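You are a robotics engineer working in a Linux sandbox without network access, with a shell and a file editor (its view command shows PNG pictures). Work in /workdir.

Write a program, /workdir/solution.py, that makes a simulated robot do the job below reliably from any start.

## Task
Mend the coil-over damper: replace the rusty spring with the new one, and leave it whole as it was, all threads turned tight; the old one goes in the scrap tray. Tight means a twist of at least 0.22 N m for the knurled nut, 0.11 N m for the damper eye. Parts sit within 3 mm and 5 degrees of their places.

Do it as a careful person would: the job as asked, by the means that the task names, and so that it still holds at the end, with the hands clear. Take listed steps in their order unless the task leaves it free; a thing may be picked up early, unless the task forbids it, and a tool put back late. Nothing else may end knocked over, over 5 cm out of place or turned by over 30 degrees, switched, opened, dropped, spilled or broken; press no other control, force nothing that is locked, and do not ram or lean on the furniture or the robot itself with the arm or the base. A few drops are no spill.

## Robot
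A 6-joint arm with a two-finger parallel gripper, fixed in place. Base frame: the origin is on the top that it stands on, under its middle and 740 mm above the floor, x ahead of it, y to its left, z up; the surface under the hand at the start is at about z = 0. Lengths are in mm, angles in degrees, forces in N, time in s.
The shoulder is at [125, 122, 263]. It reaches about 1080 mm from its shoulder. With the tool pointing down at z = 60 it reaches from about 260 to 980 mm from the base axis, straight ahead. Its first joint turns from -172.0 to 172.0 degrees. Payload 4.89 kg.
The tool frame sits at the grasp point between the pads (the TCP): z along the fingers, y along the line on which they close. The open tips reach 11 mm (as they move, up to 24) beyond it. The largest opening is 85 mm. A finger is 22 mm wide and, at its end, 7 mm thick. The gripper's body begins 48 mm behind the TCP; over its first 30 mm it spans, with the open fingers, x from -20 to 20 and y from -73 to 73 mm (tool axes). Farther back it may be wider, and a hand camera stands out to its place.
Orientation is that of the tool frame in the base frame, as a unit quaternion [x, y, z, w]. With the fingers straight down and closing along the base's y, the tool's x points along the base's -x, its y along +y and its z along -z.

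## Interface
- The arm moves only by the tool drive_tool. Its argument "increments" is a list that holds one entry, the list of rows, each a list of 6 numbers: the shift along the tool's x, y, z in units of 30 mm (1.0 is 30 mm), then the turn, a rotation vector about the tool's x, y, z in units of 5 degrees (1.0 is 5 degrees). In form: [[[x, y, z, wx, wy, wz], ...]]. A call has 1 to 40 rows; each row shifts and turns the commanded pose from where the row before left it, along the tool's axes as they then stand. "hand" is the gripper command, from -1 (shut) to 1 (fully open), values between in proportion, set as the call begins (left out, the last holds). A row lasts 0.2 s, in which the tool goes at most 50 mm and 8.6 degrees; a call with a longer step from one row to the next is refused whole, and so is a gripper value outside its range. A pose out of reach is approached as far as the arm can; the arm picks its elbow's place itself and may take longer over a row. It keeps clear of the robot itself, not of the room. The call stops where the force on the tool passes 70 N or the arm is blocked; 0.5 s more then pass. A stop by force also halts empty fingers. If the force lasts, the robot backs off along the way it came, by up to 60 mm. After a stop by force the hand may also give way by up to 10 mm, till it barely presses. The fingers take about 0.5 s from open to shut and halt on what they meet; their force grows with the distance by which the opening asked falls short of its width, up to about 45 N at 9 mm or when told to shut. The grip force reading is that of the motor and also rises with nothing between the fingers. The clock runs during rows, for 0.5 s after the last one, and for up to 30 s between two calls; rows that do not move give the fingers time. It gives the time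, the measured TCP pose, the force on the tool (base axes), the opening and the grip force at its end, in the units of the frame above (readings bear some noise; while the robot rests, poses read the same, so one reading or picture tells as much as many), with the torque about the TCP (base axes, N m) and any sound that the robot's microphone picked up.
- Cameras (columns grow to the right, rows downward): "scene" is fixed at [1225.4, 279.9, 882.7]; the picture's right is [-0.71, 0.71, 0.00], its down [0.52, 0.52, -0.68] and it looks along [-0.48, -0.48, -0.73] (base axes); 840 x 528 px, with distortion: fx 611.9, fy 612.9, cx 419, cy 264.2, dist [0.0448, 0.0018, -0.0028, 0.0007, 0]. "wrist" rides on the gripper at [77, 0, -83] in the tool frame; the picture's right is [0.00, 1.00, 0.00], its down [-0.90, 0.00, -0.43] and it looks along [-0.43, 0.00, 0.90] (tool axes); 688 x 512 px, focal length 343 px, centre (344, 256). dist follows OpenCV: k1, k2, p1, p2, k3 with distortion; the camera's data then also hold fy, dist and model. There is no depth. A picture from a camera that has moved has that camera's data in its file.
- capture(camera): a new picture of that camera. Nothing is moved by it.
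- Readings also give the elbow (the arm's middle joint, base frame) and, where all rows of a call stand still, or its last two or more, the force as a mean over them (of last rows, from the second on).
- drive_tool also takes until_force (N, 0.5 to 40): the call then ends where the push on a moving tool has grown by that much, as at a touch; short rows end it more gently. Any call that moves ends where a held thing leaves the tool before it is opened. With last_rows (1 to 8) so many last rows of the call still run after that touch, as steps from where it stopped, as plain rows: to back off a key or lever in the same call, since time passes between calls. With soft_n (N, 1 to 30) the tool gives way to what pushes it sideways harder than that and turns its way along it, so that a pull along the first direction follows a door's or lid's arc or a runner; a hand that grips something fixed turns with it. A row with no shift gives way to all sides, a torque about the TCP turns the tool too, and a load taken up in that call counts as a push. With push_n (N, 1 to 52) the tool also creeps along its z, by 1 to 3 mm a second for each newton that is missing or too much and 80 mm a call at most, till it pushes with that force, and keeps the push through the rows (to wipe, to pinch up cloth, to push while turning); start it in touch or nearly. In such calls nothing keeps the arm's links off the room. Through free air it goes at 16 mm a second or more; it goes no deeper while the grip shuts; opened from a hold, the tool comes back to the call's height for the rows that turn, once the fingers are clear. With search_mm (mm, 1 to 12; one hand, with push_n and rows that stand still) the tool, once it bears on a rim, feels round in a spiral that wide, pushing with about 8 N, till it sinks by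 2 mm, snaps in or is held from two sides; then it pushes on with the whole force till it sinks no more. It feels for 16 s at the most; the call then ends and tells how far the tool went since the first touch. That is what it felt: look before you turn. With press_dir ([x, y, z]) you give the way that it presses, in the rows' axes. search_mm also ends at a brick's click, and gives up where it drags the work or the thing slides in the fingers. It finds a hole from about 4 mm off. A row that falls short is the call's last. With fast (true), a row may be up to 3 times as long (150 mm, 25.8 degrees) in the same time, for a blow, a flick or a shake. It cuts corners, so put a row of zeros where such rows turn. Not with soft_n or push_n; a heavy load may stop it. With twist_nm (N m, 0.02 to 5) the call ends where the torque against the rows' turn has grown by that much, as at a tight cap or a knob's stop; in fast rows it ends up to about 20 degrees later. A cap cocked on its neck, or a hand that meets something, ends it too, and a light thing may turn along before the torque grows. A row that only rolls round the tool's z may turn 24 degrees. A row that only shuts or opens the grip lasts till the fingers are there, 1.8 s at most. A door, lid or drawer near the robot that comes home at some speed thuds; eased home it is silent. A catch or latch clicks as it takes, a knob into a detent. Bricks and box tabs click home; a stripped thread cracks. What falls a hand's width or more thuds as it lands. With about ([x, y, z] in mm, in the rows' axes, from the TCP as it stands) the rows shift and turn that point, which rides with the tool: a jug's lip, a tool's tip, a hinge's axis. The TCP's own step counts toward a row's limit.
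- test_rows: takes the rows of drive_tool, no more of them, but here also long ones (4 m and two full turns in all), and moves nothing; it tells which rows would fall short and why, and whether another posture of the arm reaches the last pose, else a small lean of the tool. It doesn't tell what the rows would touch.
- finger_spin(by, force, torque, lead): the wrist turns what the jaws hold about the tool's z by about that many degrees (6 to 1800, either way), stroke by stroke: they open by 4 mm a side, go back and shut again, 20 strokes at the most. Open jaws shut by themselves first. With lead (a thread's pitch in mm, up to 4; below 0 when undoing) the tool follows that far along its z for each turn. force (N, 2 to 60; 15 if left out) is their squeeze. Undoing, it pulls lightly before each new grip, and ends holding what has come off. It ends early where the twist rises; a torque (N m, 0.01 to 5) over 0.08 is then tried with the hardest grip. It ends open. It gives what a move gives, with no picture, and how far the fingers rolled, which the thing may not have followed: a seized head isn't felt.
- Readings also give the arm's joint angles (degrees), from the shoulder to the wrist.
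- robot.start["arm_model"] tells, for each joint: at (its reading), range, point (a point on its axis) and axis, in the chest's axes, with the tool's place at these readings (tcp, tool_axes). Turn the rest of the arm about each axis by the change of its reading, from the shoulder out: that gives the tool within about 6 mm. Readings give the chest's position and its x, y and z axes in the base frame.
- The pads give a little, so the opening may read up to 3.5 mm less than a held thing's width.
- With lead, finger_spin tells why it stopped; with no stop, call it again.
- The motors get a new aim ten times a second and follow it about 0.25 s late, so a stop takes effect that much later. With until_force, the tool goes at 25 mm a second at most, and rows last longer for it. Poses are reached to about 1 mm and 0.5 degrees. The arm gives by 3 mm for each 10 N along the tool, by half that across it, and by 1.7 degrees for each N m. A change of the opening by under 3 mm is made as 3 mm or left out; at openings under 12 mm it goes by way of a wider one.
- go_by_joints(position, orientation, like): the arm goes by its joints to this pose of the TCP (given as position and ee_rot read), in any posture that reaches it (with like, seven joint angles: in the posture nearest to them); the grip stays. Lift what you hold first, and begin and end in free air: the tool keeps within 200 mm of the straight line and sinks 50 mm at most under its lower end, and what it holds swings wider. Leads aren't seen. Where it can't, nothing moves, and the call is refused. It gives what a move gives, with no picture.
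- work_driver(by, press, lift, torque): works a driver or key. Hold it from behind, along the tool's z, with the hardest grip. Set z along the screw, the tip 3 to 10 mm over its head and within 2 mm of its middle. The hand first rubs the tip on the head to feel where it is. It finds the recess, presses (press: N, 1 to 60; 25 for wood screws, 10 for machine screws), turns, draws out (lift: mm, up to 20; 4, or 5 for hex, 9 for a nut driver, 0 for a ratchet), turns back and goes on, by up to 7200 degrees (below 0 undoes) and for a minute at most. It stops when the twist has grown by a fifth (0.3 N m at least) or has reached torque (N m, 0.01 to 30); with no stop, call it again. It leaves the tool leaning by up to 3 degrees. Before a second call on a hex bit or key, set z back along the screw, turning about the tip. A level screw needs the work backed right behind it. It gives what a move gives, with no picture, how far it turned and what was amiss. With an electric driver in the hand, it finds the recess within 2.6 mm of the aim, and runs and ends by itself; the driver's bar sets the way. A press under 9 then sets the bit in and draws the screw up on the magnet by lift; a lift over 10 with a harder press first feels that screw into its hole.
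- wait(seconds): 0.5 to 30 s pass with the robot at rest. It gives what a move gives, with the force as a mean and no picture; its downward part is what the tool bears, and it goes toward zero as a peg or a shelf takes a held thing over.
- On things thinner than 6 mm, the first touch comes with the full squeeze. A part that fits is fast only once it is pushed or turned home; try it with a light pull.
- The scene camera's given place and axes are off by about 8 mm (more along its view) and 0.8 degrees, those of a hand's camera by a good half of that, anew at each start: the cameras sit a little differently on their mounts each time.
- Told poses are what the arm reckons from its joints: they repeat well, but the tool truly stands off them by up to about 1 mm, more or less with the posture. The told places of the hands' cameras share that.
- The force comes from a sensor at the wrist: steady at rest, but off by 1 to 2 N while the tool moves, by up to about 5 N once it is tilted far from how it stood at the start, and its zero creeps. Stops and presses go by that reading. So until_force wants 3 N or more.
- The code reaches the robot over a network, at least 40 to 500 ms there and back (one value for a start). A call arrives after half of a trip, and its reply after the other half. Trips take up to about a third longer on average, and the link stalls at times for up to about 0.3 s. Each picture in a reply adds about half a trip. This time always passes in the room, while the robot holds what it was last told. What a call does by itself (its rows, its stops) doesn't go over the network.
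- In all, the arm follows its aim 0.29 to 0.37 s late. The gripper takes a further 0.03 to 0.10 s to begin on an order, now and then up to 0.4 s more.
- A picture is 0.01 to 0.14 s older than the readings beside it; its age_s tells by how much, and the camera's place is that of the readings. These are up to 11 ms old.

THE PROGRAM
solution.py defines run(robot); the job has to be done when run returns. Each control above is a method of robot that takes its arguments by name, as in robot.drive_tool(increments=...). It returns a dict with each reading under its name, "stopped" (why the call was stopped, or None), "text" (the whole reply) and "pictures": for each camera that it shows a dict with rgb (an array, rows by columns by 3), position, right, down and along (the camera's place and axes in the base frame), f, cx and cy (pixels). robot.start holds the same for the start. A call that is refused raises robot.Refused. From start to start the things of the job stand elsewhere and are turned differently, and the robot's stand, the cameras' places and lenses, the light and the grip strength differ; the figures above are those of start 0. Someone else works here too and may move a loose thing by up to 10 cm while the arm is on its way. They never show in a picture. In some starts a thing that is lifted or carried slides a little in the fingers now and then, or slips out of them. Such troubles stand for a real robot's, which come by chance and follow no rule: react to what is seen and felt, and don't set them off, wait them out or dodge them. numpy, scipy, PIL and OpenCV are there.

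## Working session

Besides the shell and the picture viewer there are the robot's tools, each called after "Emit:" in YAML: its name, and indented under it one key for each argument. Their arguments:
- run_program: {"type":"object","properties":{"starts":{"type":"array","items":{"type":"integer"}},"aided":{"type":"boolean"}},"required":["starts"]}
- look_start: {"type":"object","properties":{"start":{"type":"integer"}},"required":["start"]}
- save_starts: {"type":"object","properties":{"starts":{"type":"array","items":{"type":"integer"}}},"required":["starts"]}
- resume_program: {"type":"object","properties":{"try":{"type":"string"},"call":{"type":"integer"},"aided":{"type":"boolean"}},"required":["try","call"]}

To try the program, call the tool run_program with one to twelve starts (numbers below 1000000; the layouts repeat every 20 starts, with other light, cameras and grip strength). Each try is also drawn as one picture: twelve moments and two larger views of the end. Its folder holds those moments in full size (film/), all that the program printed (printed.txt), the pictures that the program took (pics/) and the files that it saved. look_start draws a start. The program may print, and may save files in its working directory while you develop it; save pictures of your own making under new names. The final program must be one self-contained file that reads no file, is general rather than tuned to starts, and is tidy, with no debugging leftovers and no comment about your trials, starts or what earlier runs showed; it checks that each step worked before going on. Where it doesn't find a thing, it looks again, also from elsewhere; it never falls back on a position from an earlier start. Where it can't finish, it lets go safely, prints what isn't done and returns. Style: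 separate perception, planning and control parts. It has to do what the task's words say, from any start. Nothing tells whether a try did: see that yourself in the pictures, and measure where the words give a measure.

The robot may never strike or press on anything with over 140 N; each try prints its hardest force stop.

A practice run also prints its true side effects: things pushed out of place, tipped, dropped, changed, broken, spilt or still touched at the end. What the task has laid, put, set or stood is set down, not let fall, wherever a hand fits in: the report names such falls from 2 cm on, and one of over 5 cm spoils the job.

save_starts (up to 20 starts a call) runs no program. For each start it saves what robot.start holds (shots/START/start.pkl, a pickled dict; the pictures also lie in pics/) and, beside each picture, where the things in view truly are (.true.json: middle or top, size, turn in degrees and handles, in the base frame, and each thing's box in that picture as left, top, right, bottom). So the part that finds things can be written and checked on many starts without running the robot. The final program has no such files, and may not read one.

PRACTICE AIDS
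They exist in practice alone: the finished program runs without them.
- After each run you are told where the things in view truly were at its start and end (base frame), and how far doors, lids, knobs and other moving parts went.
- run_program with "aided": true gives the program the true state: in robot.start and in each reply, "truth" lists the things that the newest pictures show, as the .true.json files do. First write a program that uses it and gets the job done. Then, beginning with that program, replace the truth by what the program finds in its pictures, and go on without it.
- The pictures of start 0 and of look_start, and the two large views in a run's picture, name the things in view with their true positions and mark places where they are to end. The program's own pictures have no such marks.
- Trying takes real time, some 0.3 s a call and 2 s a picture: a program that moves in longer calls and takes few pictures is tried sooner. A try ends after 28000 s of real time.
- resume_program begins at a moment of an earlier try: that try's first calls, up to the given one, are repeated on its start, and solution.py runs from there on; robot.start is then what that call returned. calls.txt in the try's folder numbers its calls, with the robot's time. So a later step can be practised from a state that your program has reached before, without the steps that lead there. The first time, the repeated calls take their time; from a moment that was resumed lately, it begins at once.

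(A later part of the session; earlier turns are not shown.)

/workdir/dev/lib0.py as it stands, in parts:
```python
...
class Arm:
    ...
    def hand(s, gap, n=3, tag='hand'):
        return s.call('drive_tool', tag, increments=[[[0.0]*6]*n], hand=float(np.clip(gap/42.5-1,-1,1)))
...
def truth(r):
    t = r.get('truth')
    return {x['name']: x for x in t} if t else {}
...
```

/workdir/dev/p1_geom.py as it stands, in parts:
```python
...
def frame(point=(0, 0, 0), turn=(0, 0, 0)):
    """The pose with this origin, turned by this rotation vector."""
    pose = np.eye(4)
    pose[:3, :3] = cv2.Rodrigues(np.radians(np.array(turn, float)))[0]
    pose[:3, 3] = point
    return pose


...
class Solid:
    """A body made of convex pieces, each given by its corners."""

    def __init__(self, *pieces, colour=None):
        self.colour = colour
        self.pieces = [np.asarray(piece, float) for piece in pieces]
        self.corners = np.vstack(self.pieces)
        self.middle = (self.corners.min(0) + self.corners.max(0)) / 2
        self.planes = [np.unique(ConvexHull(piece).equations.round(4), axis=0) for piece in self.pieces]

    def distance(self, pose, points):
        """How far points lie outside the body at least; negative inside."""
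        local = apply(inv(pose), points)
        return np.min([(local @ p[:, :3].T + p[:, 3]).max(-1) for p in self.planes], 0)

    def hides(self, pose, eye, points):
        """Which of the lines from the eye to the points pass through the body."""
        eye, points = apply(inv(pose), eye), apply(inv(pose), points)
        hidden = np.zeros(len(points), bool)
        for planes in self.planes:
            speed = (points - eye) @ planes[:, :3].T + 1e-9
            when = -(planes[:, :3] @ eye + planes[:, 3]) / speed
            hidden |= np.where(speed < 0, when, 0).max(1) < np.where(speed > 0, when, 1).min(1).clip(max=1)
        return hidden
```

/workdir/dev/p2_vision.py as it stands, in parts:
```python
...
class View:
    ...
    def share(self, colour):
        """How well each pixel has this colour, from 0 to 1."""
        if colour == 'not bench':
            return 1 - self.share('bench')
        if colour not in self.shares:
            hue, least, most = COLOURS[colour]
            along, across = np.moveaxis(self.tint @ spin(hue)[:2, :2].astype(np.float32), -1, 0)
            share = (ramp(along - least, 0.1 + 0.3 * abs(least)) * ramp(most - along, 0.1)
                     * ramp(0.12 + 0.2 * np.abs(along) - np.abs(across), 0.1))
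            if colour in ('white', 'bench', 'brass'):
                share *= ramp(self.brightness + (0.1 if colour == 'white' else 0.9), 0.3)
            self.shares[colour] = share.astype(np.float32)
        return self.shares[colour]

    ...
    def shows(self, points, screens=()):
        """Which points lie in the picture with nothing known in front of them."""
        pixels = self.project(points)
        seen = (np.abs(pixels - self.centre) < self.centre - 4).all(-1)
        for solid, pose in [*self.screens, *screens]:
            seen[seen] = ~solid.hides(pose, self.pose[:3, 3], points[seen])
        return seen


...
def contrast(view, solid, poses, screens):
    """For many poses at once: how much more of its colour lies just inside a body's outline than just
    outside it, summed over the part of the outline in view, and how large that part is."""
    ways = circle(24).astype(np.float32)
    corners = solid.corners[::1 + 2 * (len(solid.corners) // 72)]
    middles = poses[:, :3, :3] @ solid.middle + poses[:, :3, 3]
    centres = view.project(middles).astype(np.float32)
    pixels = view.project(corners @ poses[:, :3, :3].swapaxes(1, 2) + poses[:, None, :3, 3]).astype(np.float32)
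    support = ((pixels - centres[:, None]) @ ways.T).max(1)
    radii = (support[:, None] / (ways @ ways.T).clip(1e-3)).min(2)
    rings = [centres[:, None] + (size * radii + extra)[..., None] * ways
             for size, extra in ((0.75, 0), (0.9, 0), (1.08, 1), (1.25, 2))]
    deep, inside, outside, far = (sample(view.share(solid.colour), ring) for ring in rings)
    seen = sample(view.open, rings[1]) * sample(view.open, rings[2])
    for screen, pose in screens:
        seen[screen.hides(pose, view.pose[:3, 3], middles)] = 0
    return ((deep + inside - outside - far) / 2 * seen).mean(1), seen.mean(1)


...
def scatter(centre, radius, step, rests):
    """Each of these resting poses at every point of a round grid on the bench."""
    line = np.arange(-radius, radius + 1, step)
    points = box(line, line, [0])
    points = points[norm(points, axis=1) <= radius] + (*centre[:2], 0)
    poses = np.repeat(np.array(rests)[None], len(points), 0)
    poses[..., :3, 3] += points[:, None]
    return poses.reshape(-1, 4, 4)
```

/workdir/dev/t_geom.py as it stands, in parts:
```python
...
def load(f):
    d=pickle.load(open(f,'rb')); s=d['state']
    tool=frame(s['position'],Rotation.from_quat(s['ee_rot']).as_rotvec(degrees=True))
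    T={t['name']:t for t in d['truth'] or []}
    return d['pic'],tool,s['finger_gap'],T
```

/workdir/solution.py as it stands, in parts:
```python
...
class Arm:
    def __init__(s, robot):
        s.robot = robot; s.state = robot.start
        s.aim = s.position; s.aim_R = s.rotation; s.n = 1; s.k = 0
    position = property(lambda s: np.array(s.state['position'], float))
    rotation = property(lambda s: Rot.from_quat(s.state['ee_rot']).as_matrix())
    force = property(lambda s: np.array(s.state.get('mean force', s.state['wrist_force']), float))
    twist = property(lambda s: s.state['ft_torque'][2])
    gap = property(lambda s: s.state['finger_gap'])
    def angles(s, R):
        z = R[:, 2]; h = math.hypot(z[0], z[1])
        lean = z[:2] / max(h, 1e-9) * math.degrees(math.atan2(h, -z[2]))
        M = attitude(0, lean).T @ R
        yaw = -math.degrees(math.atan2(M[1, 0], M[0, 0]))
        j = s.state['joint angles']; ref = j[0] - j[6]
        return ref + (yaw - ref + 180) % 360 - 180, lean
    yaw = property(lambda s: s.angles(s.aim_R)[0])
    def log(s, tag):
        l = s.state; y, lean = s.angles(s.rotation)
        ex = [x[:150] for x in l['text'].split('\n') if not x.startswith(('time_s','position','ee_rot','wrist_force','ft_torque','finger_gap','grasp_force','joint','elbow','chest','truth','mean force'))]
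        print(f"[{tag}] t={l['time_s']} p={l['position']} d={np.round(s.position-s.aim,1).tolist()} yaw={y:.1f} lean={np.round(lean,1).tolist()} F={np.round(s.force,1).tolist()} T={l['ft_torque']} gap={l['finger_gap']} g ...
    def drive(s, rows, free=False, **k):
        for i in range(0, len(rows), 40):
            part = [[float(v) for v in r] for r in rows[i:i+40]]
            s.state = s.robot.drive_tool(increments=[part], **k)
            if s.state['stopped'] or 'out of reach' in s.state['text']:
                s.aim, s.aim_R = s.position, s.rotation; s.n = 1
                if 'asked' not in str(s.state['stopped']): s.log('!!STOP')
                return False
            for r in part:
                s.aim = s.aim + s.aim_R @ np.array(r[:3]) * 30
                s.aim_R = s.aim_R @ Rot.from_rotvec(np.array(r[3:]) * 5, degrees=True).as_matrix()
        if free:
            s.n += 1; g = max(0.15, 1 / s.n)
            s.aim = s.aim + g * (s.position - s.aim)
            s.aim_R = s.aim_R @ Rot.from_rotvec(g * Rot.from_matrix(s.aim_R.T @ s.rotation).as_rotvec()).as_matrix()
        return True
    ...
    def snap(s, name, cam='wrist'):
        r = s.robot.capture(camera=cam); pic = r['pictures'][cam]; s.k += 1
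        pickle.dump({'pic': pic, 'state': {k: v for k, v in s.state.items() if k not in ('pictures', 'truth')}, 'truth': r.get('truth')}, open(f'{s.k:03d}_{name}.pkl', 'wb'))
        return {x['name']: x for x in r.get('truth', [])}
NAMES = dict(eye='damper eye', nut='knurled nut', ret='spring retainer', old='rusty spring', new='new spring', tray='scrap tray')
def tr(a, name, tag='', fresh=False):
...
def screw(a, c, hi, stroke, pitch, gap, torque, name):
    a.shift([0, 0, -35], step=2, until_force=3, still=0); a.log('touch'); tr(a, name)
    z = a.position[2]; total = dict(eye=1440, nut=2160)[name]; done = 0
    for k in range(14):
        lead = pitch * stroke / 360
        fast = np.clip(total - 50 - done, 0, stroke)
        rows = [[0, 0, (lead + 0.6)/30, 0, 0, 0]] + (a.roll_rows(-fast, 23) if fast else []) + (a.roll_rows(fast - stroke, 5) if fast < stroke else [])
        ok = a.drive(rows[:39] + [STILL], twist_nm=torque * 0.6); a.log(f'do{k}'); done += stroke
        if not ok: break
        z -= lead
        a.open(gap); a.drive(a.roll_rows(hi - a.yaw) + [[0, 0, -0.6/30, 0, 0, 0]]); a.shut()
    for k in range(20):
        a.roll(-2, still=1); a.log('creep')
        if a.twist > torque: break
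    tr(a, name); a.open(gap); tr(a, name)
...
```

View /workdir/pics/m.png

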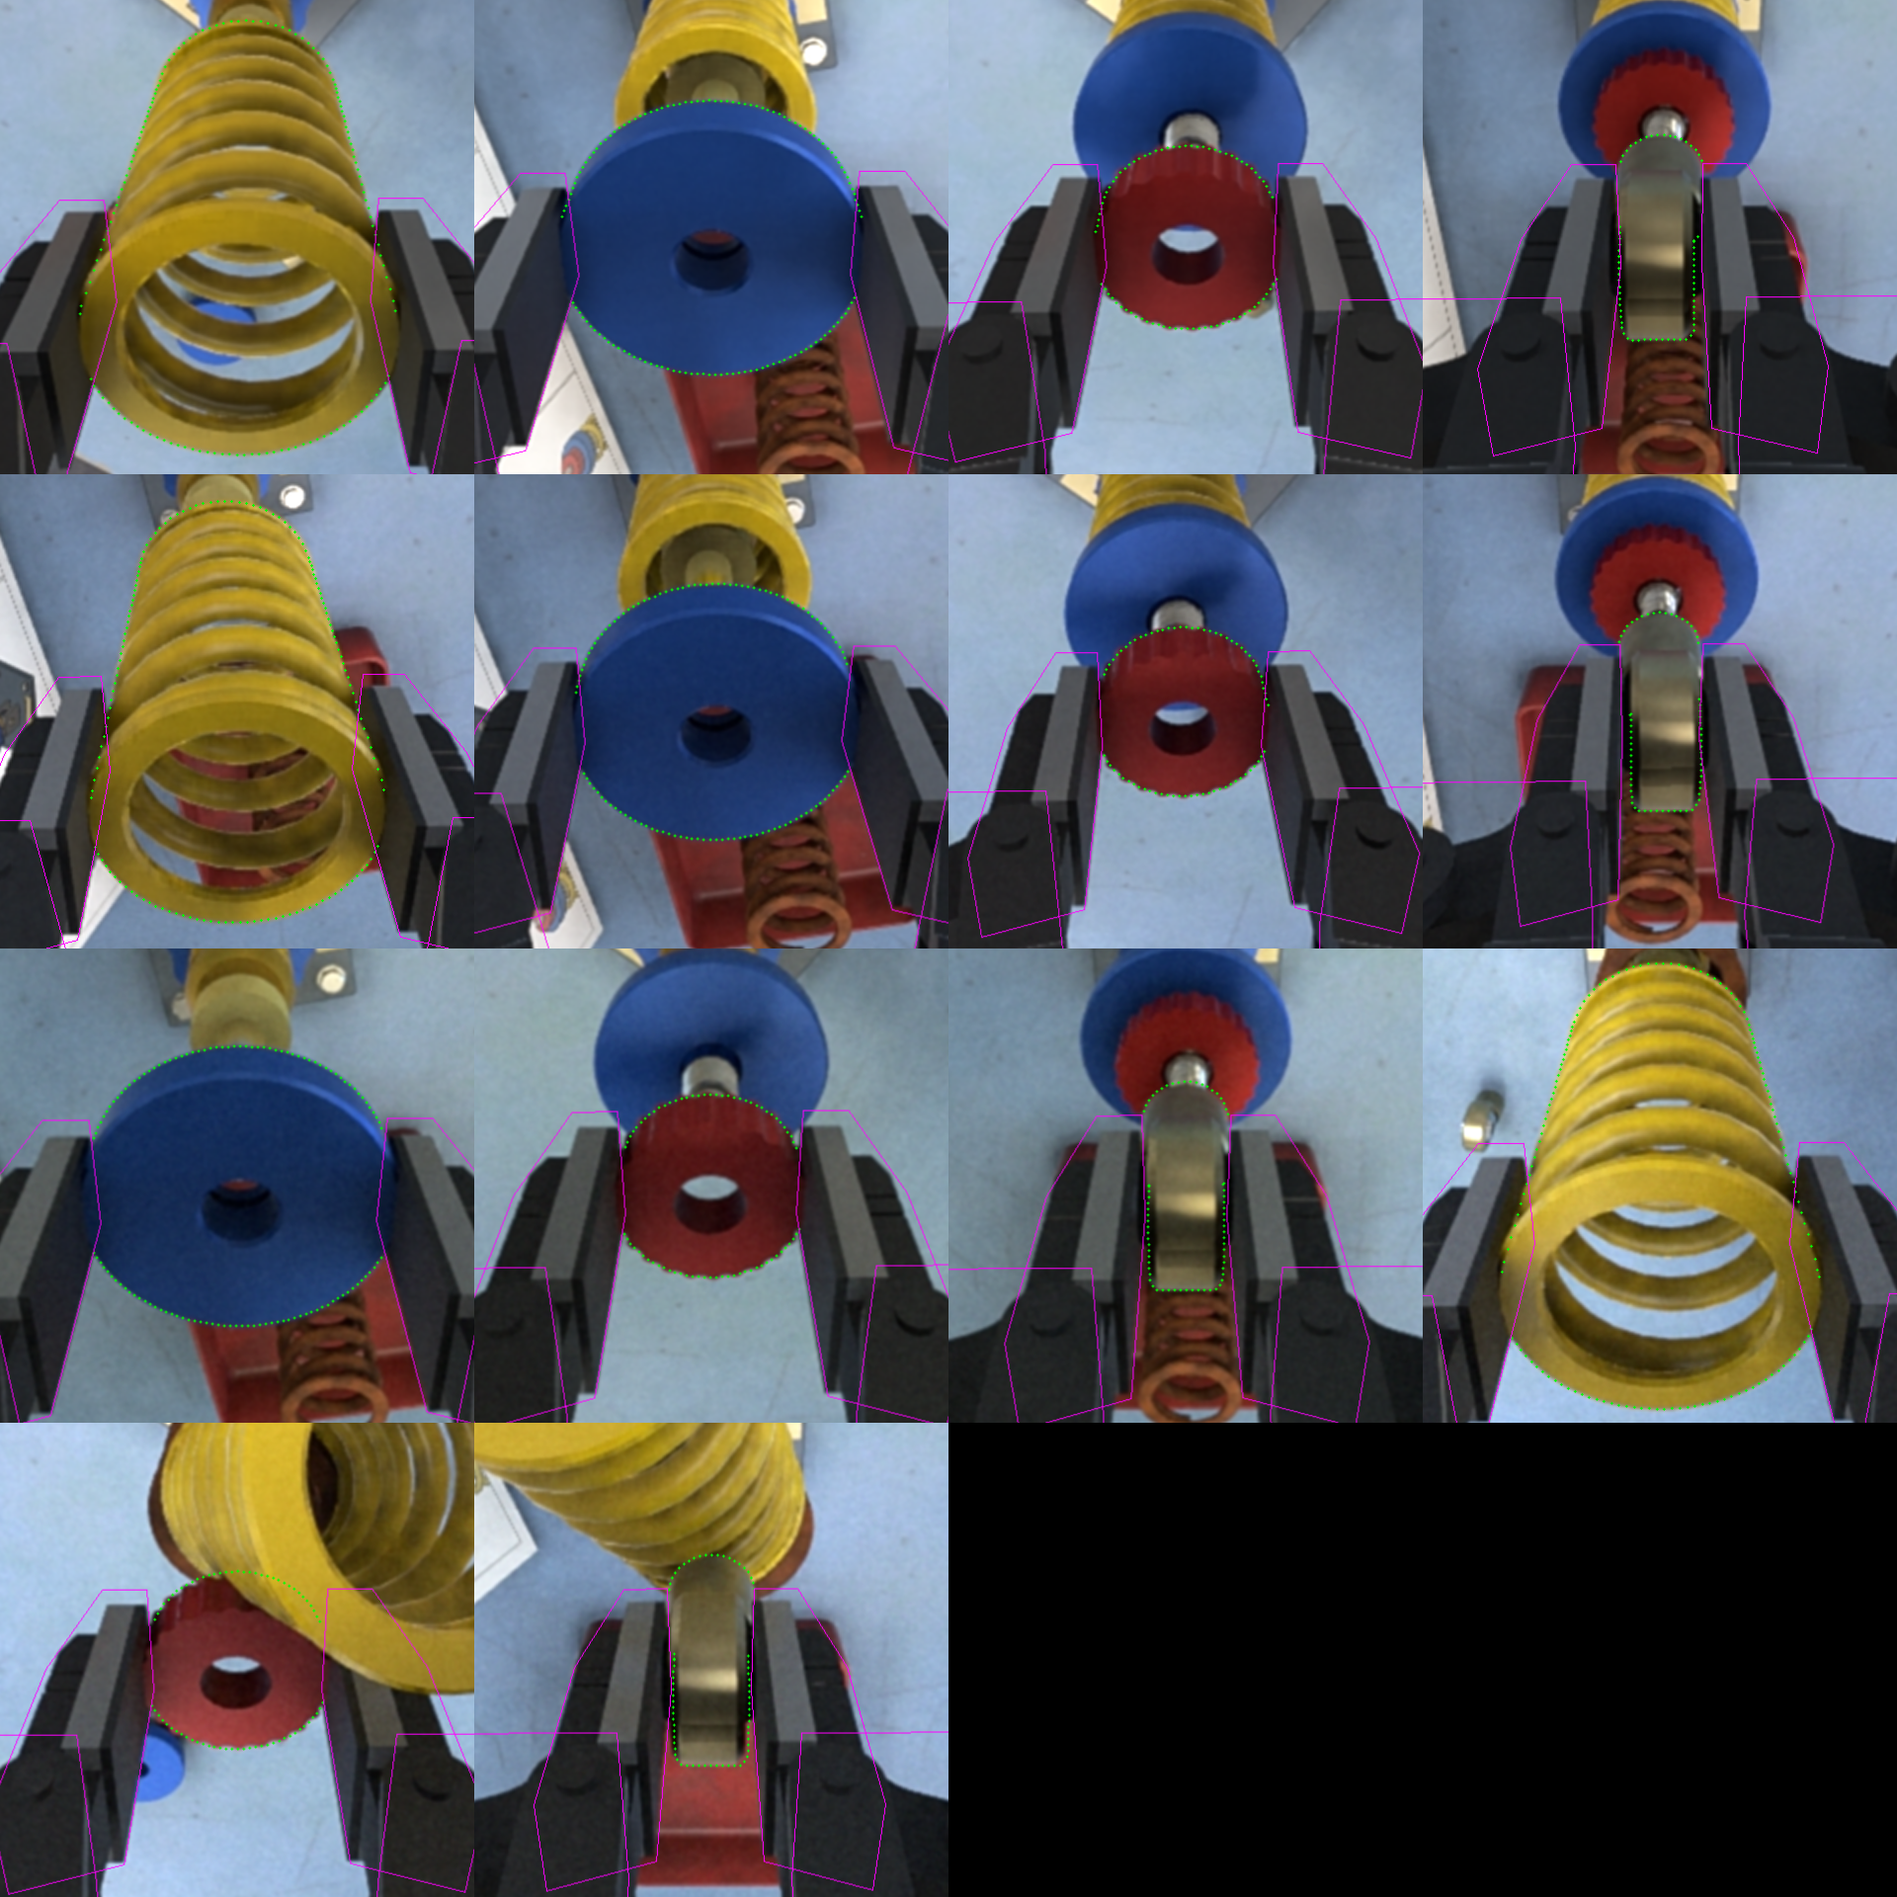

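```bash
cd /workdir; cat > dev/main.py <<'E'
"""Mend a coil-over damper: swap its rusty spring for the new one and put the old one in the scrap tray.

The eye, the nut and the retainer come off and are parked on the bench; the springs are swapped; the
three parts go back on and the threads are turned tight. Things are found by fitting their outlines to
the pictures. Poses are 4 x 4 matrices in the base frame; lengths are in mm, angles in degrees.
"""
import itertools
import math
from dataclasses import dataclass
from functools import cached_property, lru_cache

import cv2
import numpy as np
from numpy.linalg import inv, norm
from scipy.spatial import ConvexHull
from scipy.spatial.transform import Rotation


class Setback(Exception):
    """A step did not go as it should."""


# ======================================================================================================
# Geometry
# ======================================================================================================

def frame(point=(0, 0, 0), turn=(0, 0, 0)):
    """The pose with this origin, turned by this rotation vector."""
    pose = np.eye(4)
    pose[:3, :3] = cv2.Rodrigues(np.radians(np.array(turn, float)))[0]
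    pose[:3, 3] = point
    return pose


def spin(angle):
    return frame(turn=(0, 0, angle))


def pitch(angle):
    return frame(turn=(0, angle, 0))


def rise(height):
    return frame((0, 0, height))


def nudge(pose, pivot, shift, turn):
    """The pose shifted, and turned about a point."""
    return frame(np.add(pivot, shift), turn) @ frame(np.negative(pivot)) @ pose


def turn_of(pose):
    return Rotation.from_matrix(pose[:3, :3]).as_rotvec(degrees=True)


def apply(pose, points):
    return np.asarray(points) @ pose[:3, :3].T + pose[:3, 3]


def heading(vector):
    return math.degrees(math.atan2(vector[1], vector[0]))


def tilt(pose):
    return math.degrees(math.acos(np.clip(pose[2, 2], -1, 1)))


def wrap(angle, period=360):
    return (angle + period / 2) % period - period / 2


def circle(count):
    angles = np.arange(count) * 2 * np.pi / count
    return np.stack([np.cos(angles), np.sin(angles)], 1)


def box(x, y, z):
    return np.array(list(itertools.product(x, y, z)), float)


def drum(radius, low, high, bevel=0.0, sides=40):
    rings = {(radius, low + bevel), (radius, high - bevel), (radius - bevel, low), (radius - bevel, high)}
    return np.array([[*(r * way), z] for r, z in sorted(rings) for way in circle(sides)])


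def posture(point, yaw, lean=(0, 0)):
    """A tool pose: fingers down, turned by yaw, then swung toward the level direction lean by its length."""
    return frame(point, (lean[1], -lean[0], 0)) @ spin(yaw) @ pitch(180)


def angles(tool):
    """Yaw and lean of a tool pose; the yaw is counted on from the middle of the wrist's range."""
    lean = tool[:2, 2] / max(norm(tool[:2, 2]), 1e-9) * (180 - tilt(tool))
    level = frame(turn=(-lean[1], lean[0], 0)) @ tool
    middle = easy_yaw(apply(tool, (0, 0, -240)))
    return middle + wrap(heading(level[:, 1]) - 90 - middle), lean


def easy_yaw(point):
    """The yaw at which the last joint is about in the middle of its range, with the wrist over this point."""
    return heading(point) - 11


def glide(start, end, step=25):
    """Tool poses from start (left out) to end, each within one row of the one before."""
    (yaw, lean), (end_yaw, end_lean) = angles(start), angles(end)
    shift, turn, swing = end[:3, 3] - start[:3, 3], end_yaw - yaw, end_lean - lean
    count = max(1, math.ceil(norm(shift) / step), math.ceil((abs(turn) + norm(swing)) / 8))
    return [posture(start[:3, 3] + part * shift, yaw + part * turn, lean + part * swing)
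            for part in np.arange(1, count + 1) / count]


class Solid:
    """A body made of convex pieces, each given by its corners."""

    def __init__(self, *pieces, colour=None):
        self.colour = colour
        self.pieces = pieces
        self.corners = np.vstack(pieces)
        self.middle = (self.corners.min(0) + self.corners.max(0)) / 2
        self.radius = norm(self.corners - self.middle, axis=1).max()
        self.planes = [np.unique(ConvexHull(piece).equations.round(4), axis=0) for piece in pieces]

    @cached_property
    def skin(self):
        """Points spread over the surface."""
        mix = np.array([(a, b, 16 - a - b) for a in range(17) for b in range(17 - a)]) / 16
        points = np.vstack([self.corners] + [(mix @ piece[ConvexHull(piece).simplices]).reshape(-1, 3)
                                             for piece in self.pieces])
        return points[np.unique(np.round(points / 9), axis=0, return_index=True)[1]]

    def heights(self, pose):
        z = apply(pose, self.corners)[:, 2]
        return z.min(), z.max()

    def distance(self, pose, points):
        """How far at least points lie outside the body; negative inside."""
        local = apply(inv(pose), points)
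        gaps = norm(local - self.middle, axis=1) - self.radius
        near = gaps < 100
        gaps[near] = np.min([(local[near] @ p[:, :3].T + p[:, 3]).max(1) for p in self.planes], 0)
        return gaps

    def hides(self, pose, eye, points):
        """Which of the lines from the eye to the points pass through the body."""
        eye, points = apply(inv(pose), eye), apply(inv(pose), points)
        hidden = np.zeros(len(points), bool)
        for planes in self.planes:
            speed = (points - eye) @ planes[:, :3].T + 1e-9
            when = -(planes[:, :3] @ eye + planes[:, 3]) / speed
            hidden |= np.where(speed < 0, when, 0).max(1) < np.where(speed > 0, when, 1).min(1).clip(max=1)
        return hidden


# ======================================================================================================
# Shapes and sizes of the things and of the hand. A thing's frame has its origin at its foot, z up.
# ======================================================================================================

@dataclass(frozen=True)
class Thread:
    pitch: float
    turns: float
    torque: float       # to tighten with, N m


@dataclass(frozen=True, eq=False)
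class Part:
    name: str
    solid: Solid
    seat: float         # height of its foot on the damper
    widths: tuple       # across its y and its x
    stations: tuple     # heights at which it can be gripped; the first is the usual one
    bite: float         # how far the fingertips reach past a station
    reversible: bool = False
    thread: Thread = None

    @property
    def round(self):
        return self.widths[0] == self.widths[1]

    def grasp(self, turn=0, swing=0, station=None):
        """A tool pose in the part's frame, and the width between the pads."""
        width = self.widths[round(turn / 90) % 2]
        return (rise(station or self.stations[0]) @ spin(turn) @ pitch(180 + swing)
                @ rise(self.bite - tip_reach(width))), width

    def resting(self, turn):
        pose = turn @ frame(-self.solid.middle)
        return rise(-self.solid.heights(pose)[0]) @ pose

    @cached_property
    def rests(self):
        """The ways it can lie on the bench: upright, on its side and upside down."""
        upright = [spin(yaw) for yaw in range(0, 1 if self.round else 180, 15)]
        lying = [self.resting(spin(yaw) @ pitch(90) @ spin(90)) for yaw in range(0, 360, 15)]
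        return [upright, lying] + [[self.resting(pitch(180))]] * (self.round and not self.reversible)


EYE = Part('damper eye', Solid(drum(9, 0, 16, 0.8), apply(frame((0, 0, 28.2), (90, 0, 0)), drum(14.4, -5.9, 5.9, 1)),
                               colour='brass'), 173, (16, 29), (28,), 10, thread=Thread(1.25, 4, 0.19))
NUT = Part('knurled nut', Solid(drum(16.5, 0, 10), colour='red'), 162, (33, 33), (5, 11), 3.2, True,
           Thread(1.5, 6, 0.38))
RETAINER = Part('spring retainer', Solid(drum(27, 6, 16, 0.7), drum(17, 0, 6), colour='blue'), 146, (53, 53),
                (11, 17), 5)
OLD_SPRING = Part('rusty spring', Solid(drum(24.8, 0, 90, 0.7), colour='rust'), 61, (50, 50), (75, 50), 11, True)
NEW_SPRING = Part('new spring', Solid(drum(24.8, 0, 90, 0.7), colour='yellow'), 61, (50, 50), (75, 50), 11, True)

ROD_TOP = 182
DAMPER = Solid(box((-50, 50), (-40, 40), (0, 12)), drum(18, 0, 50, sides=12), drum(31, 50, 61, sides=12),
               drum(16, 61, 143, sides=12), drum(6, 143, ROD_TOP, sides=12))
TRAY_FLOOR = 4
TRAY_OUTLINE = Solid(np.vstack([drum(10, 2, 39, sides=16) + corner for corner in box((-75, 75), (-60, 60), [0])]),
                     colour='red')
TRAY = Solid(*(box((79 * way, 85 * way), (-70, 70), (0, 40)) for way in (1, -1)),
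             *(box((-85, 85), (64 * way, 70 * way), (0, 40)) for way in (1, -1)))
LEAFLET_FACE = apply(frame(turn=(28, 0, 0)), box((-212, 212), (-1, 0), (0, 303)))
LEAFLET = Solid(np.vstack([LEAFLET_FACE, box((-212, 212), [-215], [0])]))


def tip_reach(gap):
    """How far the fingertips, which swing on links, reach past the TCP at this opening."""
    return 57 * math.sqrt(1 - (0.63 - (85 - gap) / 114) ** 2) - 33


@lru_cache(None)
def fingers(gap):
    tip, side = tip_reach(gap), gap / 2
    pad = np.vstack([box((-11, 11), (side, side + 8), (tip - 38, tip)), box((-8, 8), [side + 14], (tip - 45, tip - 18))])
    link = np.vstack([box((-14, 14), (side + 4, side + 32), (tip - 52, tip - 39)),
                      box((-20, 20), (10, side / 2 + 52), [-62])])
    return Solid(*(piece * (1, way, 1) for piece in (pad, link) for way in (1, -1)))


HAND = Solid(box((-20, 20), (-73, 73), (-78, -48)), drum(42, -170, -78, sides=16),
             np.vstack([box((58, 100), (-23, 23), (-112, -73)), box([30], (-15, 15), (-135, -105))]))
LINK_RADIUS = 48


# ======================================================================================================
# Perception
# ======================================================================================================

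# Hue, least and greatest saturation of each colour, once a picture is balanced on the bench top.
COLOURS = {'red': (-3, 0.35, 9), 'rust': (-42, 0.25, 1.1), 'yellow': (-82, 0.4, 9), 'brass': (-68, -0.06, 0.62),
           'blue': (135, 0.42, 9), 'bench': (135, 0.1, 0.42), 'white': (135, -0.25, 0.1)}
BENCH_TINT = (-0.15, 0.15)


def ramp(value, width):
    return np.clip(0.5 + value / width, 0, 1)


def sample(image, pixels):
    """Image values at places given as rows x columns x 2."""
    pixels = np.clip(pixels, -1e4, 1e4).astype(np.float32)
    return cv2.remap(image, pixels, None, cv2.INTER_LINEAR, borderMode=cv2.BORDER_REPLICATE)


class View:
    """A picture with its camera. Screens are (solid, pose) of bodies right in front of the camera."""

    def __init__(self, picture, screens=(), mount=np.eye(4)):
        self.told = np.eye(4)
        self.told[:3] = np.transpose([picture[key] for key in ('right', 'down', 'along', 'position')])
        self.pose = self.told @ mount
        self.screens = list(screens)
        self.focal = np.array([picture['f'], picture.get('fy', picture['f'])])
        self.centre = np.array([picture['cx'], picture['cy']])
        self.lens = picture.get('dist', np.zeros(5))
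        self.rgb = cv2.GaussianBlur(picture['rgb'].astype(np.float32), (0, 0), 0.7)
        light = np.log(self.rgb + 8)
        self.tint = light[..., [0, 2]] - light[..., 1:2]
        bench = (np.abs(self.tint[..., 1] - self.tint[..., 0] - 0.38) < 0.23) & (self.rgb[..., 1] > 55)
        if bench.mean() > 0.02:
            self.tint += BENCH_TINT - np.median(self.tint[bench], 0)
        self.brightness = light[..., 1] - np.median(light[..., 1][bench] if bench.any() else light)
        self.shares = {}
        self.open = np.pad(np.ones(np.array(bench.shape) - 4, np.float32), 2)
        for solid, pose in self.screens:
            for piece in solid.pieces:
                cv2.fillConvexPoly(self.open, cv2.convexHull(self.project(apply(pose, piece)).astype(np.int32)), 0)

    def share(self, colour):
        """How well each pixel has this colour, from 0 to 1."""
        if colour == 'not bench':
            return 1 - self.share('bench')
        if colour not in self.shares:
            hue, least, most = COLOURS[colour]
            along, across = np.moveaxis(self.tint @ spin(hue)[:2, :2].astype(np.float32), -1, 0)
            share = (ramp(along - least, 0.1 + 0.3 * abs(least)) * ramp(most - along, 0.1)
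                     * ramp(0.12 + 0.2 * np.abs(along) - np.abs(across), 0.1))
            if colour in ('white', 'bench', 'brass'):
                share *= ramp(self.brightness + (0.1 if colour == 'white' else 0.9), 0.3)
            self.shares[colour] = share.astype(np.float32)
        return self.shares[colour]

    def project(self, points, camera=None):
        local = apply(inv(self.pose if camera is None else camera), points)
        flat = local[..., :2] / np.maximum(local[..., 2:], 1)
        k1, k2, p1, p2, _ = self.lens
        if k1:
            x, y = flat[..., 0], flat[..., 1]
            r2 = np.minimum(x * x + y * y, 2)
            flat = flat * (1 + k1 * r2 + k2 * r2 * r2)[..., None] + np.stack(
                [2 * p1 * x * y + p2 * (r2 + 2 * x * x), 2 * p2 * x * y + p1 * (r2 + 2 * y * y)], -1)
        return flat * self.focal + self.centre

    def shows(self, points, screens=()):
        """Which points lie in the picture with nothing known in front of them."""
        seen = (np.abs(self.project(points) - self.centre) < self.centre - 4).all(-1)
        for solid, pose in [*self.screens, *screens]:
            seen[seen] = ~solid.hides(pose, self.pose[:3, 3], points[seen])
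        return seen


def contrast(view, solid, poses, screens):
    """For many poses at once: how much more of its colour lies just inside a body's outline than just
    outside it, summed over the part of the outline that is in view, and how large that part is."""
    ways = circle(24).astype(np.float32)
    corners = solid.corners[::1 + 2 * (len(solid.corners) // 72)]
    middles = poses[:, :3, :3] @ solid.middle + poses[:, :3, 3]
    centres = view.project(middles).astype(np.float32)
    pixels = view.project(corners @ poses[:, :3, :3].swapaxes(1, 2) + poses[:, None, :3, 3]).astype(np.float32)
    support = ((pixels - centres[:, None]) @ ways.T).max(1)
    radii = (support[:, None] / (ways @ ways.T).clip(1e-3)).min(2)
    rings = [centres[:, None] + (size * radii + extra)[..., None] * ways
             for size, extra in ((0.75, 0), (0.9, 0), (1.08, 1), (1.25, 2))]
    deep, inside, outside, far = (sample(view.share(solid.colour), ring) for ring in rings)
    seen = sample(view.open, rings[1]) * sample(view.open, rings[2])
    for screen, pose in screens:
        seen[screen.hides(pose, view.pose[:3, 3], middles)] = 0
    return ((deep + inside - outside - far) / 2 * seen).mean(1), seen.mean(1)


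def hunt(views, group, poses, screens=(), least=0.25):
    """Of many poses for a group of (solid, pose in the group), the one that suits the pictures best, or None."""
    solid, offset = group[0]
    middles = poses[:, :3, :3] @ apply(offset, solid.middle) + poses[:, :3, 3]
    likely = np.zeros(len(poses), bool)
    for view in views:
        size = int(1.5 * solid.radius * view.focal[0] / np.median(norm(middles - view.pose[:3, 3], axis=1))) + 1
        blurred = cv2.blur(view.share(solid.colour), (size, size)) * view.open
        u, v = view.project(middles).clip(0, np.array(blurred.shape[::-1]) - 1).astype(int).T
        likely |= blurred[v, u] > 0.12
    poses, best = poses[likely], None
    for batch in (poses[first:first + 4000] for first in range(0, len(poses), 4000)):
        total, seen = np.sum([contrast(view, solid, batch @ offset, screens)
                              for view in views for solid, offset in group], 0) / len(group)
        scores = total / (seen + 0.25 * len(views))
        if scores.max() > least:
            best, least = batch[scores.argmax()], scores.max()
    return best


def scatter(centre, radius, step, rests):
    """Each of these resting poses at every point of a round grid on the bench."""
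    line = np.arange(-radius, radius + 1, step)
    points = np.stack(np.meshgrid(line, line, [0]), -1).reshape(-1, 3)
    points = points[norm(points, axis=1) <= radius] + (*centre[:2], 0)
    poses = np.repeat(np.array(rests)[None], len(points), 0)
    poses[..., :3, 3] += points[:, None]
    return poses.reshape(-1, 4, 4)


def outline(view, solid, pose, screens):
    """Visible points of a body's outline: in its own frame, in the picture, and their outward normals."""
    points, normals, eye = [], [], view.pose[:3, 3]
    for piece in solid.pieces:
        pixels = view.project(apply(pose, piece))
        ring = cv2.convexHull(pixels.astype(np.float32), returnPoints=False)[:, 0]
        lengths = norm(pixels[np.roll(ring, -1)] - pixels[ring], axis=1)
        ends = np.cumsum(lengths)
        steps = np.linspace(0, ends[-1], int(np.clip(ends[-1] / 3, 16, 160)), endpoint=False)
        side = np.searchsorted(ends, steps, 'right')
        first, second = ring[side], np.roll(ring, -1)[side]
        back = ((ends[side] - steps) / lengths[side])[:, None]
        found = piece[first] * back + piece[second] * (1 - back)
        normal = (pixels[second] - pixels[first])[:, ::-1] * (1, -1) / lengths[side, None]
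        rays = apply(pose, found) + 0.8 * normal @ view.pose[:3, :2].T - eye
        keep = view.shows(eye + 0.985 * rays, screens) & ~solid.hides(pose, eye, eye + 2 * rays)
        points.append(found[keep])
        normals.append(normal[keep])
    points = np.vstack(points)
    return points, view.project(apply(pose, points)), np.vstack(normals)


def find_edges(view, colour, pixels, normals, reach):
    """Where the colour ends along each normal, within reach (pixels), and how clear that edge is (0 to 1)."""
    offsets = np.arange(-reach - 3, reach + 3.1, 0.5)
    lines = pixels[:, None] + offsets[:, None] * normals[:, None]
    total, rgb = np.cumsum(sample(view.share(colour), lines), 1), sample(view.rgb, lines)
    drop = ((total[:, 4:-8] - total[:, :-12]) - (total[:, 11:-1] - total[:, 7:-5])).clip(0) / 4
    step = norm(rgb[:, 7:-5] - rgb[:, 5:-7], axis=-1)
    best = (drop * np.sqrt(step)).argmax(1)
    weights = (step * (np.abs(np.arange(step.shape[1]) - best[:, None]) <= 2)) ** 3 + 1e-9
    shifts = weights @ offsets[6:-6] / weights.sum(1)
    return pixels + shifts[:, None] * normals, drop[np.arange(len(best)), best]


def refine(views, model, spread, screens=(), reaches=(10, 6, 3, 2)):
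    """Fit outlines to pictures. model(x) gives a list of (solid, pose) and the camera's mount (None keeps it);
    x starts at 0 and is expected within spread. Returns x and the share of outline that lies on clear edges."""
    spread = np.array(spread, float)
    x = np.zeros(len(spread))

    def misses(x):
        bodies, mount = model(x)
        return np.concatenate([
            ((view.project(apply(bodies[index][1], points), None if mount is None else view.told @ mount) - edges)
             * normals).sum(1) for view, index, points, normals, edges, _ in matches])

    for reach in reaches:
        bodies, mount = model(x)
        matches = []
        for view, (index, (solid, pose)) in itertools.product(views, enumerate(bodies)):
            if mount is not None:
                view.pose = view.told @ mount
            points, pixels, normals = outline(view, solid, pose, [*screens, *bodies[:index], *bodies[index + 1:]])
            if len(points) > 5:
                matches.append((view, index, points, normals, *find_edges(view, solid.colour, pixels, normals, reach)))
        if not matches:
            return x, 0.0
        clear = np.concatenate([match[-1] for match in matches])
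        for _ in range(3):
            miss = misses(x)
            slopes = np.array([(misses(x + 1e-3 * step) - miss) / 1e-3 for step in np.diag(spread)])
            weighted = slopes * 0.25 * clear ** 2 / (1 + (miss / (0.25 * reach)) ** 2)
            x = x - spread * np.linalg.solve(weighted @ slopes.T + np.eye(len(x)), weighted @ miss + x / spread)
    return x, float(np.mean((np.abs(misses(x)) < 1.5) & (clear > 0.25)))


def settle(views, solid, guess, screens=(), spread=(5, 5, 0, 0, 0, 10), reaches=(14, 10, 6, 3, 2)):
    """A body's fitted pose and how well it fits; spread is the freedom in shift and turn along the base's axes."""
    def moved(x):
        return nudge(guess, apply(guess, solid.middle), x[:3], x[3:])

    x, quality = refine(views, lambda x: ([(solid, moved(x))], None), np.add(spread, 1e-3), screens, reaches)
    return moved(x), quality


def find_damper(views):
    """Roughly where the assembled damper stands, or None."""
    group = [(part.solid, rise(part.seat)) for part in (RETAINER, NUT, OLD_SPRING)]
    return hunt(views, group, scatter((0, 0), 1050, 5, [np.eye(4)]), least=0.18)


def calibrate(views, damper):
    """From views all round the damper: its pose (x along the eye), the hand camera's true mount, and the fit."""
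    def fit(yaw, reaches):
        def model(x):
            pose = frame(damper[:3, 3] + (x[0], x[1], 0), (0, 0, yaw + x[2]))
            return [(part.solid, pose @ rise(part.seat)) for part in (RETAINER, EYE)], frame(x[3:6], x[6:])

        x, quality = refine(views, model, (5, 5, 20, 4, 4, 6, 0.5, 0.5, 0.5), reaches=reaches)
        bodies, mount = model(x)
        return bodies[0][1] @ rise(-RETAINER.seat), mount, quality

    best = max((fit(yaw, (30, 20, 12, 8, 5, 3, 2, 2)) for yaw in range(0, 180, 30)), key=lambda result: result[2])
    for view in views:
        view.pose = view.told @ best[1]
    return best


def find_leaflet(views, near, screens):
    white, sheet = (Solid(LEAFLET_FACE, colour=colour) for colour in ('white', 'not bench'))
    guess = hunt(views, [(white, np.eye(4)), (sheet, np.eye(4))],
                 scatter(near, 520, 20, [spin(yaw) for yaw in range(0, 360, 8)]))
    if guess is not None:
        pose, quality = settle(views, sheet, guess, screens, (20, 20, 0, 0, 0, 5), (25, 25, 16, 10, 6, 3))
        if quality > 0.3:
            return pose


def find_tray(views, near, radius, screens):
    guess = hunt(views, [(TRAY_OUTLINE, np.eye(4))], scatter(near, radius, 12, [spin(yaw) for yaw in range(0, 180, 15)]))
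    if guess is not None:
        pose, quality = settle(views, TRAY_OUTLINE, guess, screens, (10, 10, 0, 0, 0, 8), (25, 16, 10, 6, 3))
        if quality > 0.3:
            return pose


def find_part(views, part, choices, screens):
    """The best fit to a part among several sets of poses: (pose, quality), or (None, 0)."""
    guesses = [hunt(views, [(part.solid, np.eye(4))], poses, screens) for poses in choices if len(poses)]
    fits = [settle(views, part.solid, guess, screens) for guess in guesses if guess is not None]
    return max(fits, key=lambda fit: fit[1], default=(None, 0))


def measure_hold(view, part, tool, hold):
    """The pose of a held part in the tool frame; it can only have slid and swung between the pads."""
    def slid(x):
        return nudge(hold, (0, 0, 12), x[:3], (0, x[3], 0))

    x, quality = refine([view], lambda x: ([(part.solid, tool @ slid(x))], None), (4, 0.3, 4, 3),
                        reaches=(24, 14, 8, 5, 3, 2))
    return slid(x) if quality > 0.3 else hold


def bare_bench(views, centre, screens):
    """Points of a grid on the bench, and how far the bare top reaches round each."""
    line = np.arange(-450, 451, 10)
    points = box(line, line, [0]) + (*centre[:2], 0)
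    seen = np.array([view.shows(points, screens) for view in views])
    shares = np.array([sample(view.share('bench'), view.project(points)[None])[0] for view in views])
    bare = ((shares * seen).sum(0) > 0.5 * seen.sum(0)).reshape(len(line), -1).astype(np.uint8)
    bare = cv2.morphologyEx(bare, cv2.MORPH_CLOSE, np.ones((2, 2), np.uint8))
    return points, 10 * cv2.distanceTransform(np.pad(bare, 1), cv2.DIST_L2, 5)[1:-1, 1:-1].ravel()


# ======================================================================================================
# Planning
# ======================================================================================================

class World:
    """What is known of the bench. Things are kept as name or Part: (solid, pose)."""

    def __init__(self):
        self.things = {}
        self.bench = None

    def put(self, part, pose):
        self.things[part] = part.solid, pose

    def pose(self, key):
        return self.things[key][1] if key in self.things else None

    def bodies(self, *left_out):
        return [body for key, body in self.things.items() if key not in left_out]

    def on_rod(self, pose):
        return norm(pose[:2, 3] - self.pose('damper')[:2, 3]) < 10 and pose[2, 3] > 40 and tilt(pose) < 25

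    def damper_keys(self):
        return ['damper'] + [key for key, (_, pose) in self.things.items() if self.on_rod(pose)]

    def in_tray(self, part, pose):
        middle = apply(inv(self.pose('tray')) @ pose, part.solid.middle)
        return (np.abs(middle[:2]) < (65, 50)).all() and part.solid.heights(pose)[0] < 15

    def free_spots(self, part, count, reach):
        """Places for a part on the bare bench: near the damper, with this much room to the other things."""
        points, bare = self.bench
        room = np.min([solid.distance(pose, points + (0, 0, 10)) for solid, pose in self.bodies(part)], 0)
        cost = (norm(points - self.pose('damper')[:3, 3], axis=1) + 0.5 * np.abs(norm(points, axis=1) - 650)
                + 5 * (reach - np.minimum(room, bare + 25)).clip(0) + 1e6 * (np.minimum(room, bare) < 50))
        spots = []
        while len(spots) < count and cost.min() < 1e6:
            spots.append(points[cost.argmin()])
            cost[norm(points - spots[-1], axis=1) < 70] = 1e6
        return spots


class Kinematics:
    """The arm's joints, to tell whether a tool pose is in reach and where the links then are."""

    def __init__(self, start):
        model = start['arm_model']
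        chest = np.eye(4)
        chest[:3] = np.transpose([*start['chest axes'], start['chest position']])
        used = [index for index, axis in enumerate(model['axis']) if any(axis)]
        self.points = apply(chest, np.array(model['point'])[used])
        self.axes = np.array(model['axis'])[used] @ chest[:3, :3].T
        self.limits = np.array(model['range'])[used] - np.array(model['at'])[used, None] + (6, -6)
        self.limits[2, 0] += 8
        self.tool = chest @ np.vstack([np.transpose([*model['tool_axes'], model['tcp']]), (0, 0, 0, 1)])

    def forward(self, joints):
        pose, points, axes = np.eye(4), [], []
        for point, axis, angle in zip(self.points, self.axes, joints):
            points.append(apply(pose, point))
            axes.append(pose[:3, :3] @ axis)
            pose = pose @ nudge(np.eye(4), point, 0, axis * angle)
        return pose @ self.tool, np.array(points), np.array(axes)

    def links(self, tool):
        """Points along the forearm and wrist with the tool at this pose, or None if it is out of reach."""
        swing = wrap(heading(apply(tool, (0, 0, -240))) - heading(self.tool[:, 3]))
        joints = np.array([swing, 0, 0, 0, 0, swing + angles(self.tool)[0] - angles(tool)[0]])
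        for _ in range(15):
            pose, points, axes = self.forward(joints)
            error = np.r_[tool[:3, 3] - pose[:3, 3], np.radians(turn_of(tool @ inv(pose))) * 200]
            if norm(error) < 1:
                if (joints < self.limits[:, 0]).any() or (joints > self.limits[:, 1]).any():
                    return None
                chain = np.vstack([points[2:5], apply(tool, (0, 0, -240)), points[5]])
                return np.vstack([np.linspace(a, b, 8) for a, b in zip(chain, chain[1:])])
            slopes = np.hstack([np.cross(axes, pose[:3, 3] - points), axes * 200]).T
            step = np.degrees(np.linalg.lstsq(slopes, error, rcond=None)[0])
            joints = joints + step / max(1, np.abs(step).max() / 25)
        return None


@dataclass
class Plan:
    tool: np.ndarray    # where the tool grips
    gap: float          # its opening on the way there
    width: float        # its opening on the part
    hold: np.ndarray    # the part's pose in the tool frame
    goal: np.ndarray    # where the part is to go


class Planner:
    """Chooses grasps and ways that keep the hand, its load and the arm clear of the known things."""

    def __init__(self, world, kinematics):
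        self.world, self.kinematics = world, kinematics
        self.balked = []

    def clearance(self, tool, gap, load=None, left_out=()):
        """Least distance to the known things, and least height over the bench; both negative out of reach."""
        links = self.kinematics.links(tool)
        if links is None:
            return -1, -1
        points = np.vstack([HAND.skin, fingers(round(gap)).skin] + ([apply(load[1], load[0].solid.skin)] if load else []))
        points = np.vstack([apply(tool, points), links])
        thickness = np.r_[np.zeros(len(points) - len(links)), np.full(len(links), LINK_RADIUS + 0.0)]
        gaps = [(solid.distance(pose, points) - thickness).min() for solid, pose in self.world.bodies(*left_out)]
        return min(gaps, default=999), (points[:, 2] - 1.2 * thickness).min()

    def route(self, start, goal, gap, load):
        """Tool poses that lead up, across and down to the goal, no higher than need be, or None."""
        def clear(tool):
            room, height = self.clearance(tool, gap, load)
            return room > 10 and height > 22

        def stops(end):
            poses = (rise(lift) @ end for lift in np.arange(0, max(1, 440 - end[2, 3]), 25))
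            return [pose for pose in poses if clear(pose)]

        pairs = itertools.product(stops(start), stops(goal))
        for up, over in sorted(pairs, key=lambda pair: pair[0][2, 3] + pair[1][2, 3]):
            across = glide(up, over, 20)
            if all(clear(across[index]) for index in np.argsort(np.arange(len(across)) * 0.618 % 1)):
                return glide(start, up) + glide(up, over) + glide(over, goal)
        return None

    def vantages(self, point):
        """Tool poses from which the hand camera has a clear sight of a point, nearest first."""
        for height, short, turn in itertools.product((110, 170, 240, 320), (0, 90), (0, 70, -70, 140, -140)):
            tool = posture((*point[:2], point[2] + height), easy_yaw(point) + turn) @ frame((short, 0, 0))
            camera = apply(tool, (77, 0, -83))
            aside = point + 0.1 * (camera - point) + box((-12, 12), (-12, 12), [0])
            if (short < 0.5 * height and min(self.clearance(tool, 85)) > 15
                    and not any(solid.hides(pose, camera, aside).any() for solid, pose in self.world.bodies())):
                yield tool

    def strain(self, part, pose, tool, gap):
        """How awkward it is to have the tool at a part in this pose; infinite where it can't be."""
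        left_out = [part] + (self.world.damper_keys() if self.world.on_rod(pose) else [])
        room, height = self.clearance(tool, gap, left_out=left_out)
        above = min(self.clearance(rise(lift) @ tool, gap, left_out=left_out)[0] for lift in (25, 55))
        if min(room, above) < 3 or height < 1.2:
            return math.inf
        return 2 * max(0, 22 - room) + 40 * sum(norm(other[:3, 3] - tool[:3, 3]) < 15
                                                and abs(other[:3, 1] @ tool[:3, 1]) > 0.9 for other in self.balked)

    def grasps(self, part, pose, swings):
        """Ways to grip a part with the closing line about level: (tool, width, the part's pose, cost)."""
        ends = [pose] + [pose @ nudge(np.eye(4), part.solid.middle, 0, (180, 0, 0))] * part.reversible
        floor = part.solid.heights(pose)[0]
        for end, turn, swing, station in itertools.product(ends, range(0, 360, 15 if part.round else 90),
                                                           swings, part.stations):
            grasp, width = part.grasp(turn, swing, station)
            tool = end @ grasp
            usual = station == part.stations[0]
            if tilt(tool) > 119 and abs(tool[2, 1]) < 0.25 and (usual or abs(swing) > 25):
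                tool = rise(max(0, floor + 1.8 - fingers(width).heights(tool)[0])) @ tool
                yield tool, width, end, 15 * (not usual)

    def transfer(self, part, goals, swings, current, straight=False):
        """The easiest Plan that takes a part from where it is to one of the goals, or None.

        Straight plans, for threads, keep the tool on the part's axis and across its y."""
        def effort(tools):
            ahead = np.array([[*tool[:2, 3]] for tool in tools]) - 240 * tools[:, :2, 2]
            yaws = np.degrees(np.arctan2(-tools[:, 0, 1], tools[:, 1, 1]) - np.arctan2(ahead[:, 1], ahead[:, 0]))
            leans = np.degrees(np.arccos(np.clip(-tools[:, 2, 2], -1, 1)))
            askew = np.abs(tools[:, 2, 1]) > 0.3
            return 0.08 * np.abs(wrap(yaws + 11)) + leans + leans ** 2 / 200 + 1e3 * ((leans > 61) | askew)

        options, goals = [], np.array(goals)
        for tool, width, pose, cost in self.grasps(part, self.world.pose(part), swings):
            if straight and width != part.widths[0]:
                continue
            gap = min(85, width + 26)
            strain = self.strain(part, pose, tool, gap)
            if strain == math.inf:
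                gap = width + 11
                strain = self.strain(part, pose, tool, gap) + 20
            if strain < math.inf:
                hold = inv(tool) @ pose
                cost += strain + effort(tool[None])[0] + 0.04 * norm(turn_of(tool @ inv(current)))
                costs = cost + effort(goals @ inv(hold)) + 10 * np.arange(len(goals)) / len(goals)
                options += [(total, Plan(tool, gap, width, hold, goal)) for total, goal in zip(costs, goals) if total < 1e3]
        best, least = None, math.inf
        for cost, plan in sorted(options, key=lambda option: option[0])[:600]:
            if cost >= least:
                break
            cost += self.strain(part, plan.goal, plan.goal @ inv(plan.hold), min(85, plan.width + 16))
            if cost < least:
                best, least = plan, cost
        return best


# ======================================================================================================
# Control
# ======================================================================================================

class Arm:
    """Drives the robot by poses. It keeps track of the commanded pose, since the rows are steps from that."""

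    STILL = [0.0] * 6
    WRIST_RANGE = 162

    def __init__(self, robot):
        self.robot, self.state = robot, robot.start
        self.aim, self.readings = self.pose, 1
        self.width = None   # opening on what is held

    @property
    def pose(self):
        return frame(self.state['position'], Rotation.from_quat(self.state['ee_rot']).as_rotvec(degrees=True))

    @property
    def gap(self):
        return float(np.clip(self.state['finger_gap'], 0, 85))

    @property
    def lift_force(self):
        return self.state.get('mean force', self.state['wrist_force'])[2]

    @property
    def twist(self):
        return self.state['ft_torque'][2]

    def yaw_limits(self):
        middle = angles(self.pose)[0] + self.state['joint angles'][-1]
        return middle - self.WRIST_RANGE, middle + self.WRIST_RANGE

    def send(self, rows, **options):
        """Run rows; False if they were cut short."""
        for first in range(0, len(rows), 40):
            batch = np.round(rows[first:first + 40], 5)
            self.state = self.robot.drive_tool(increments=[batch.tolist()], **options)
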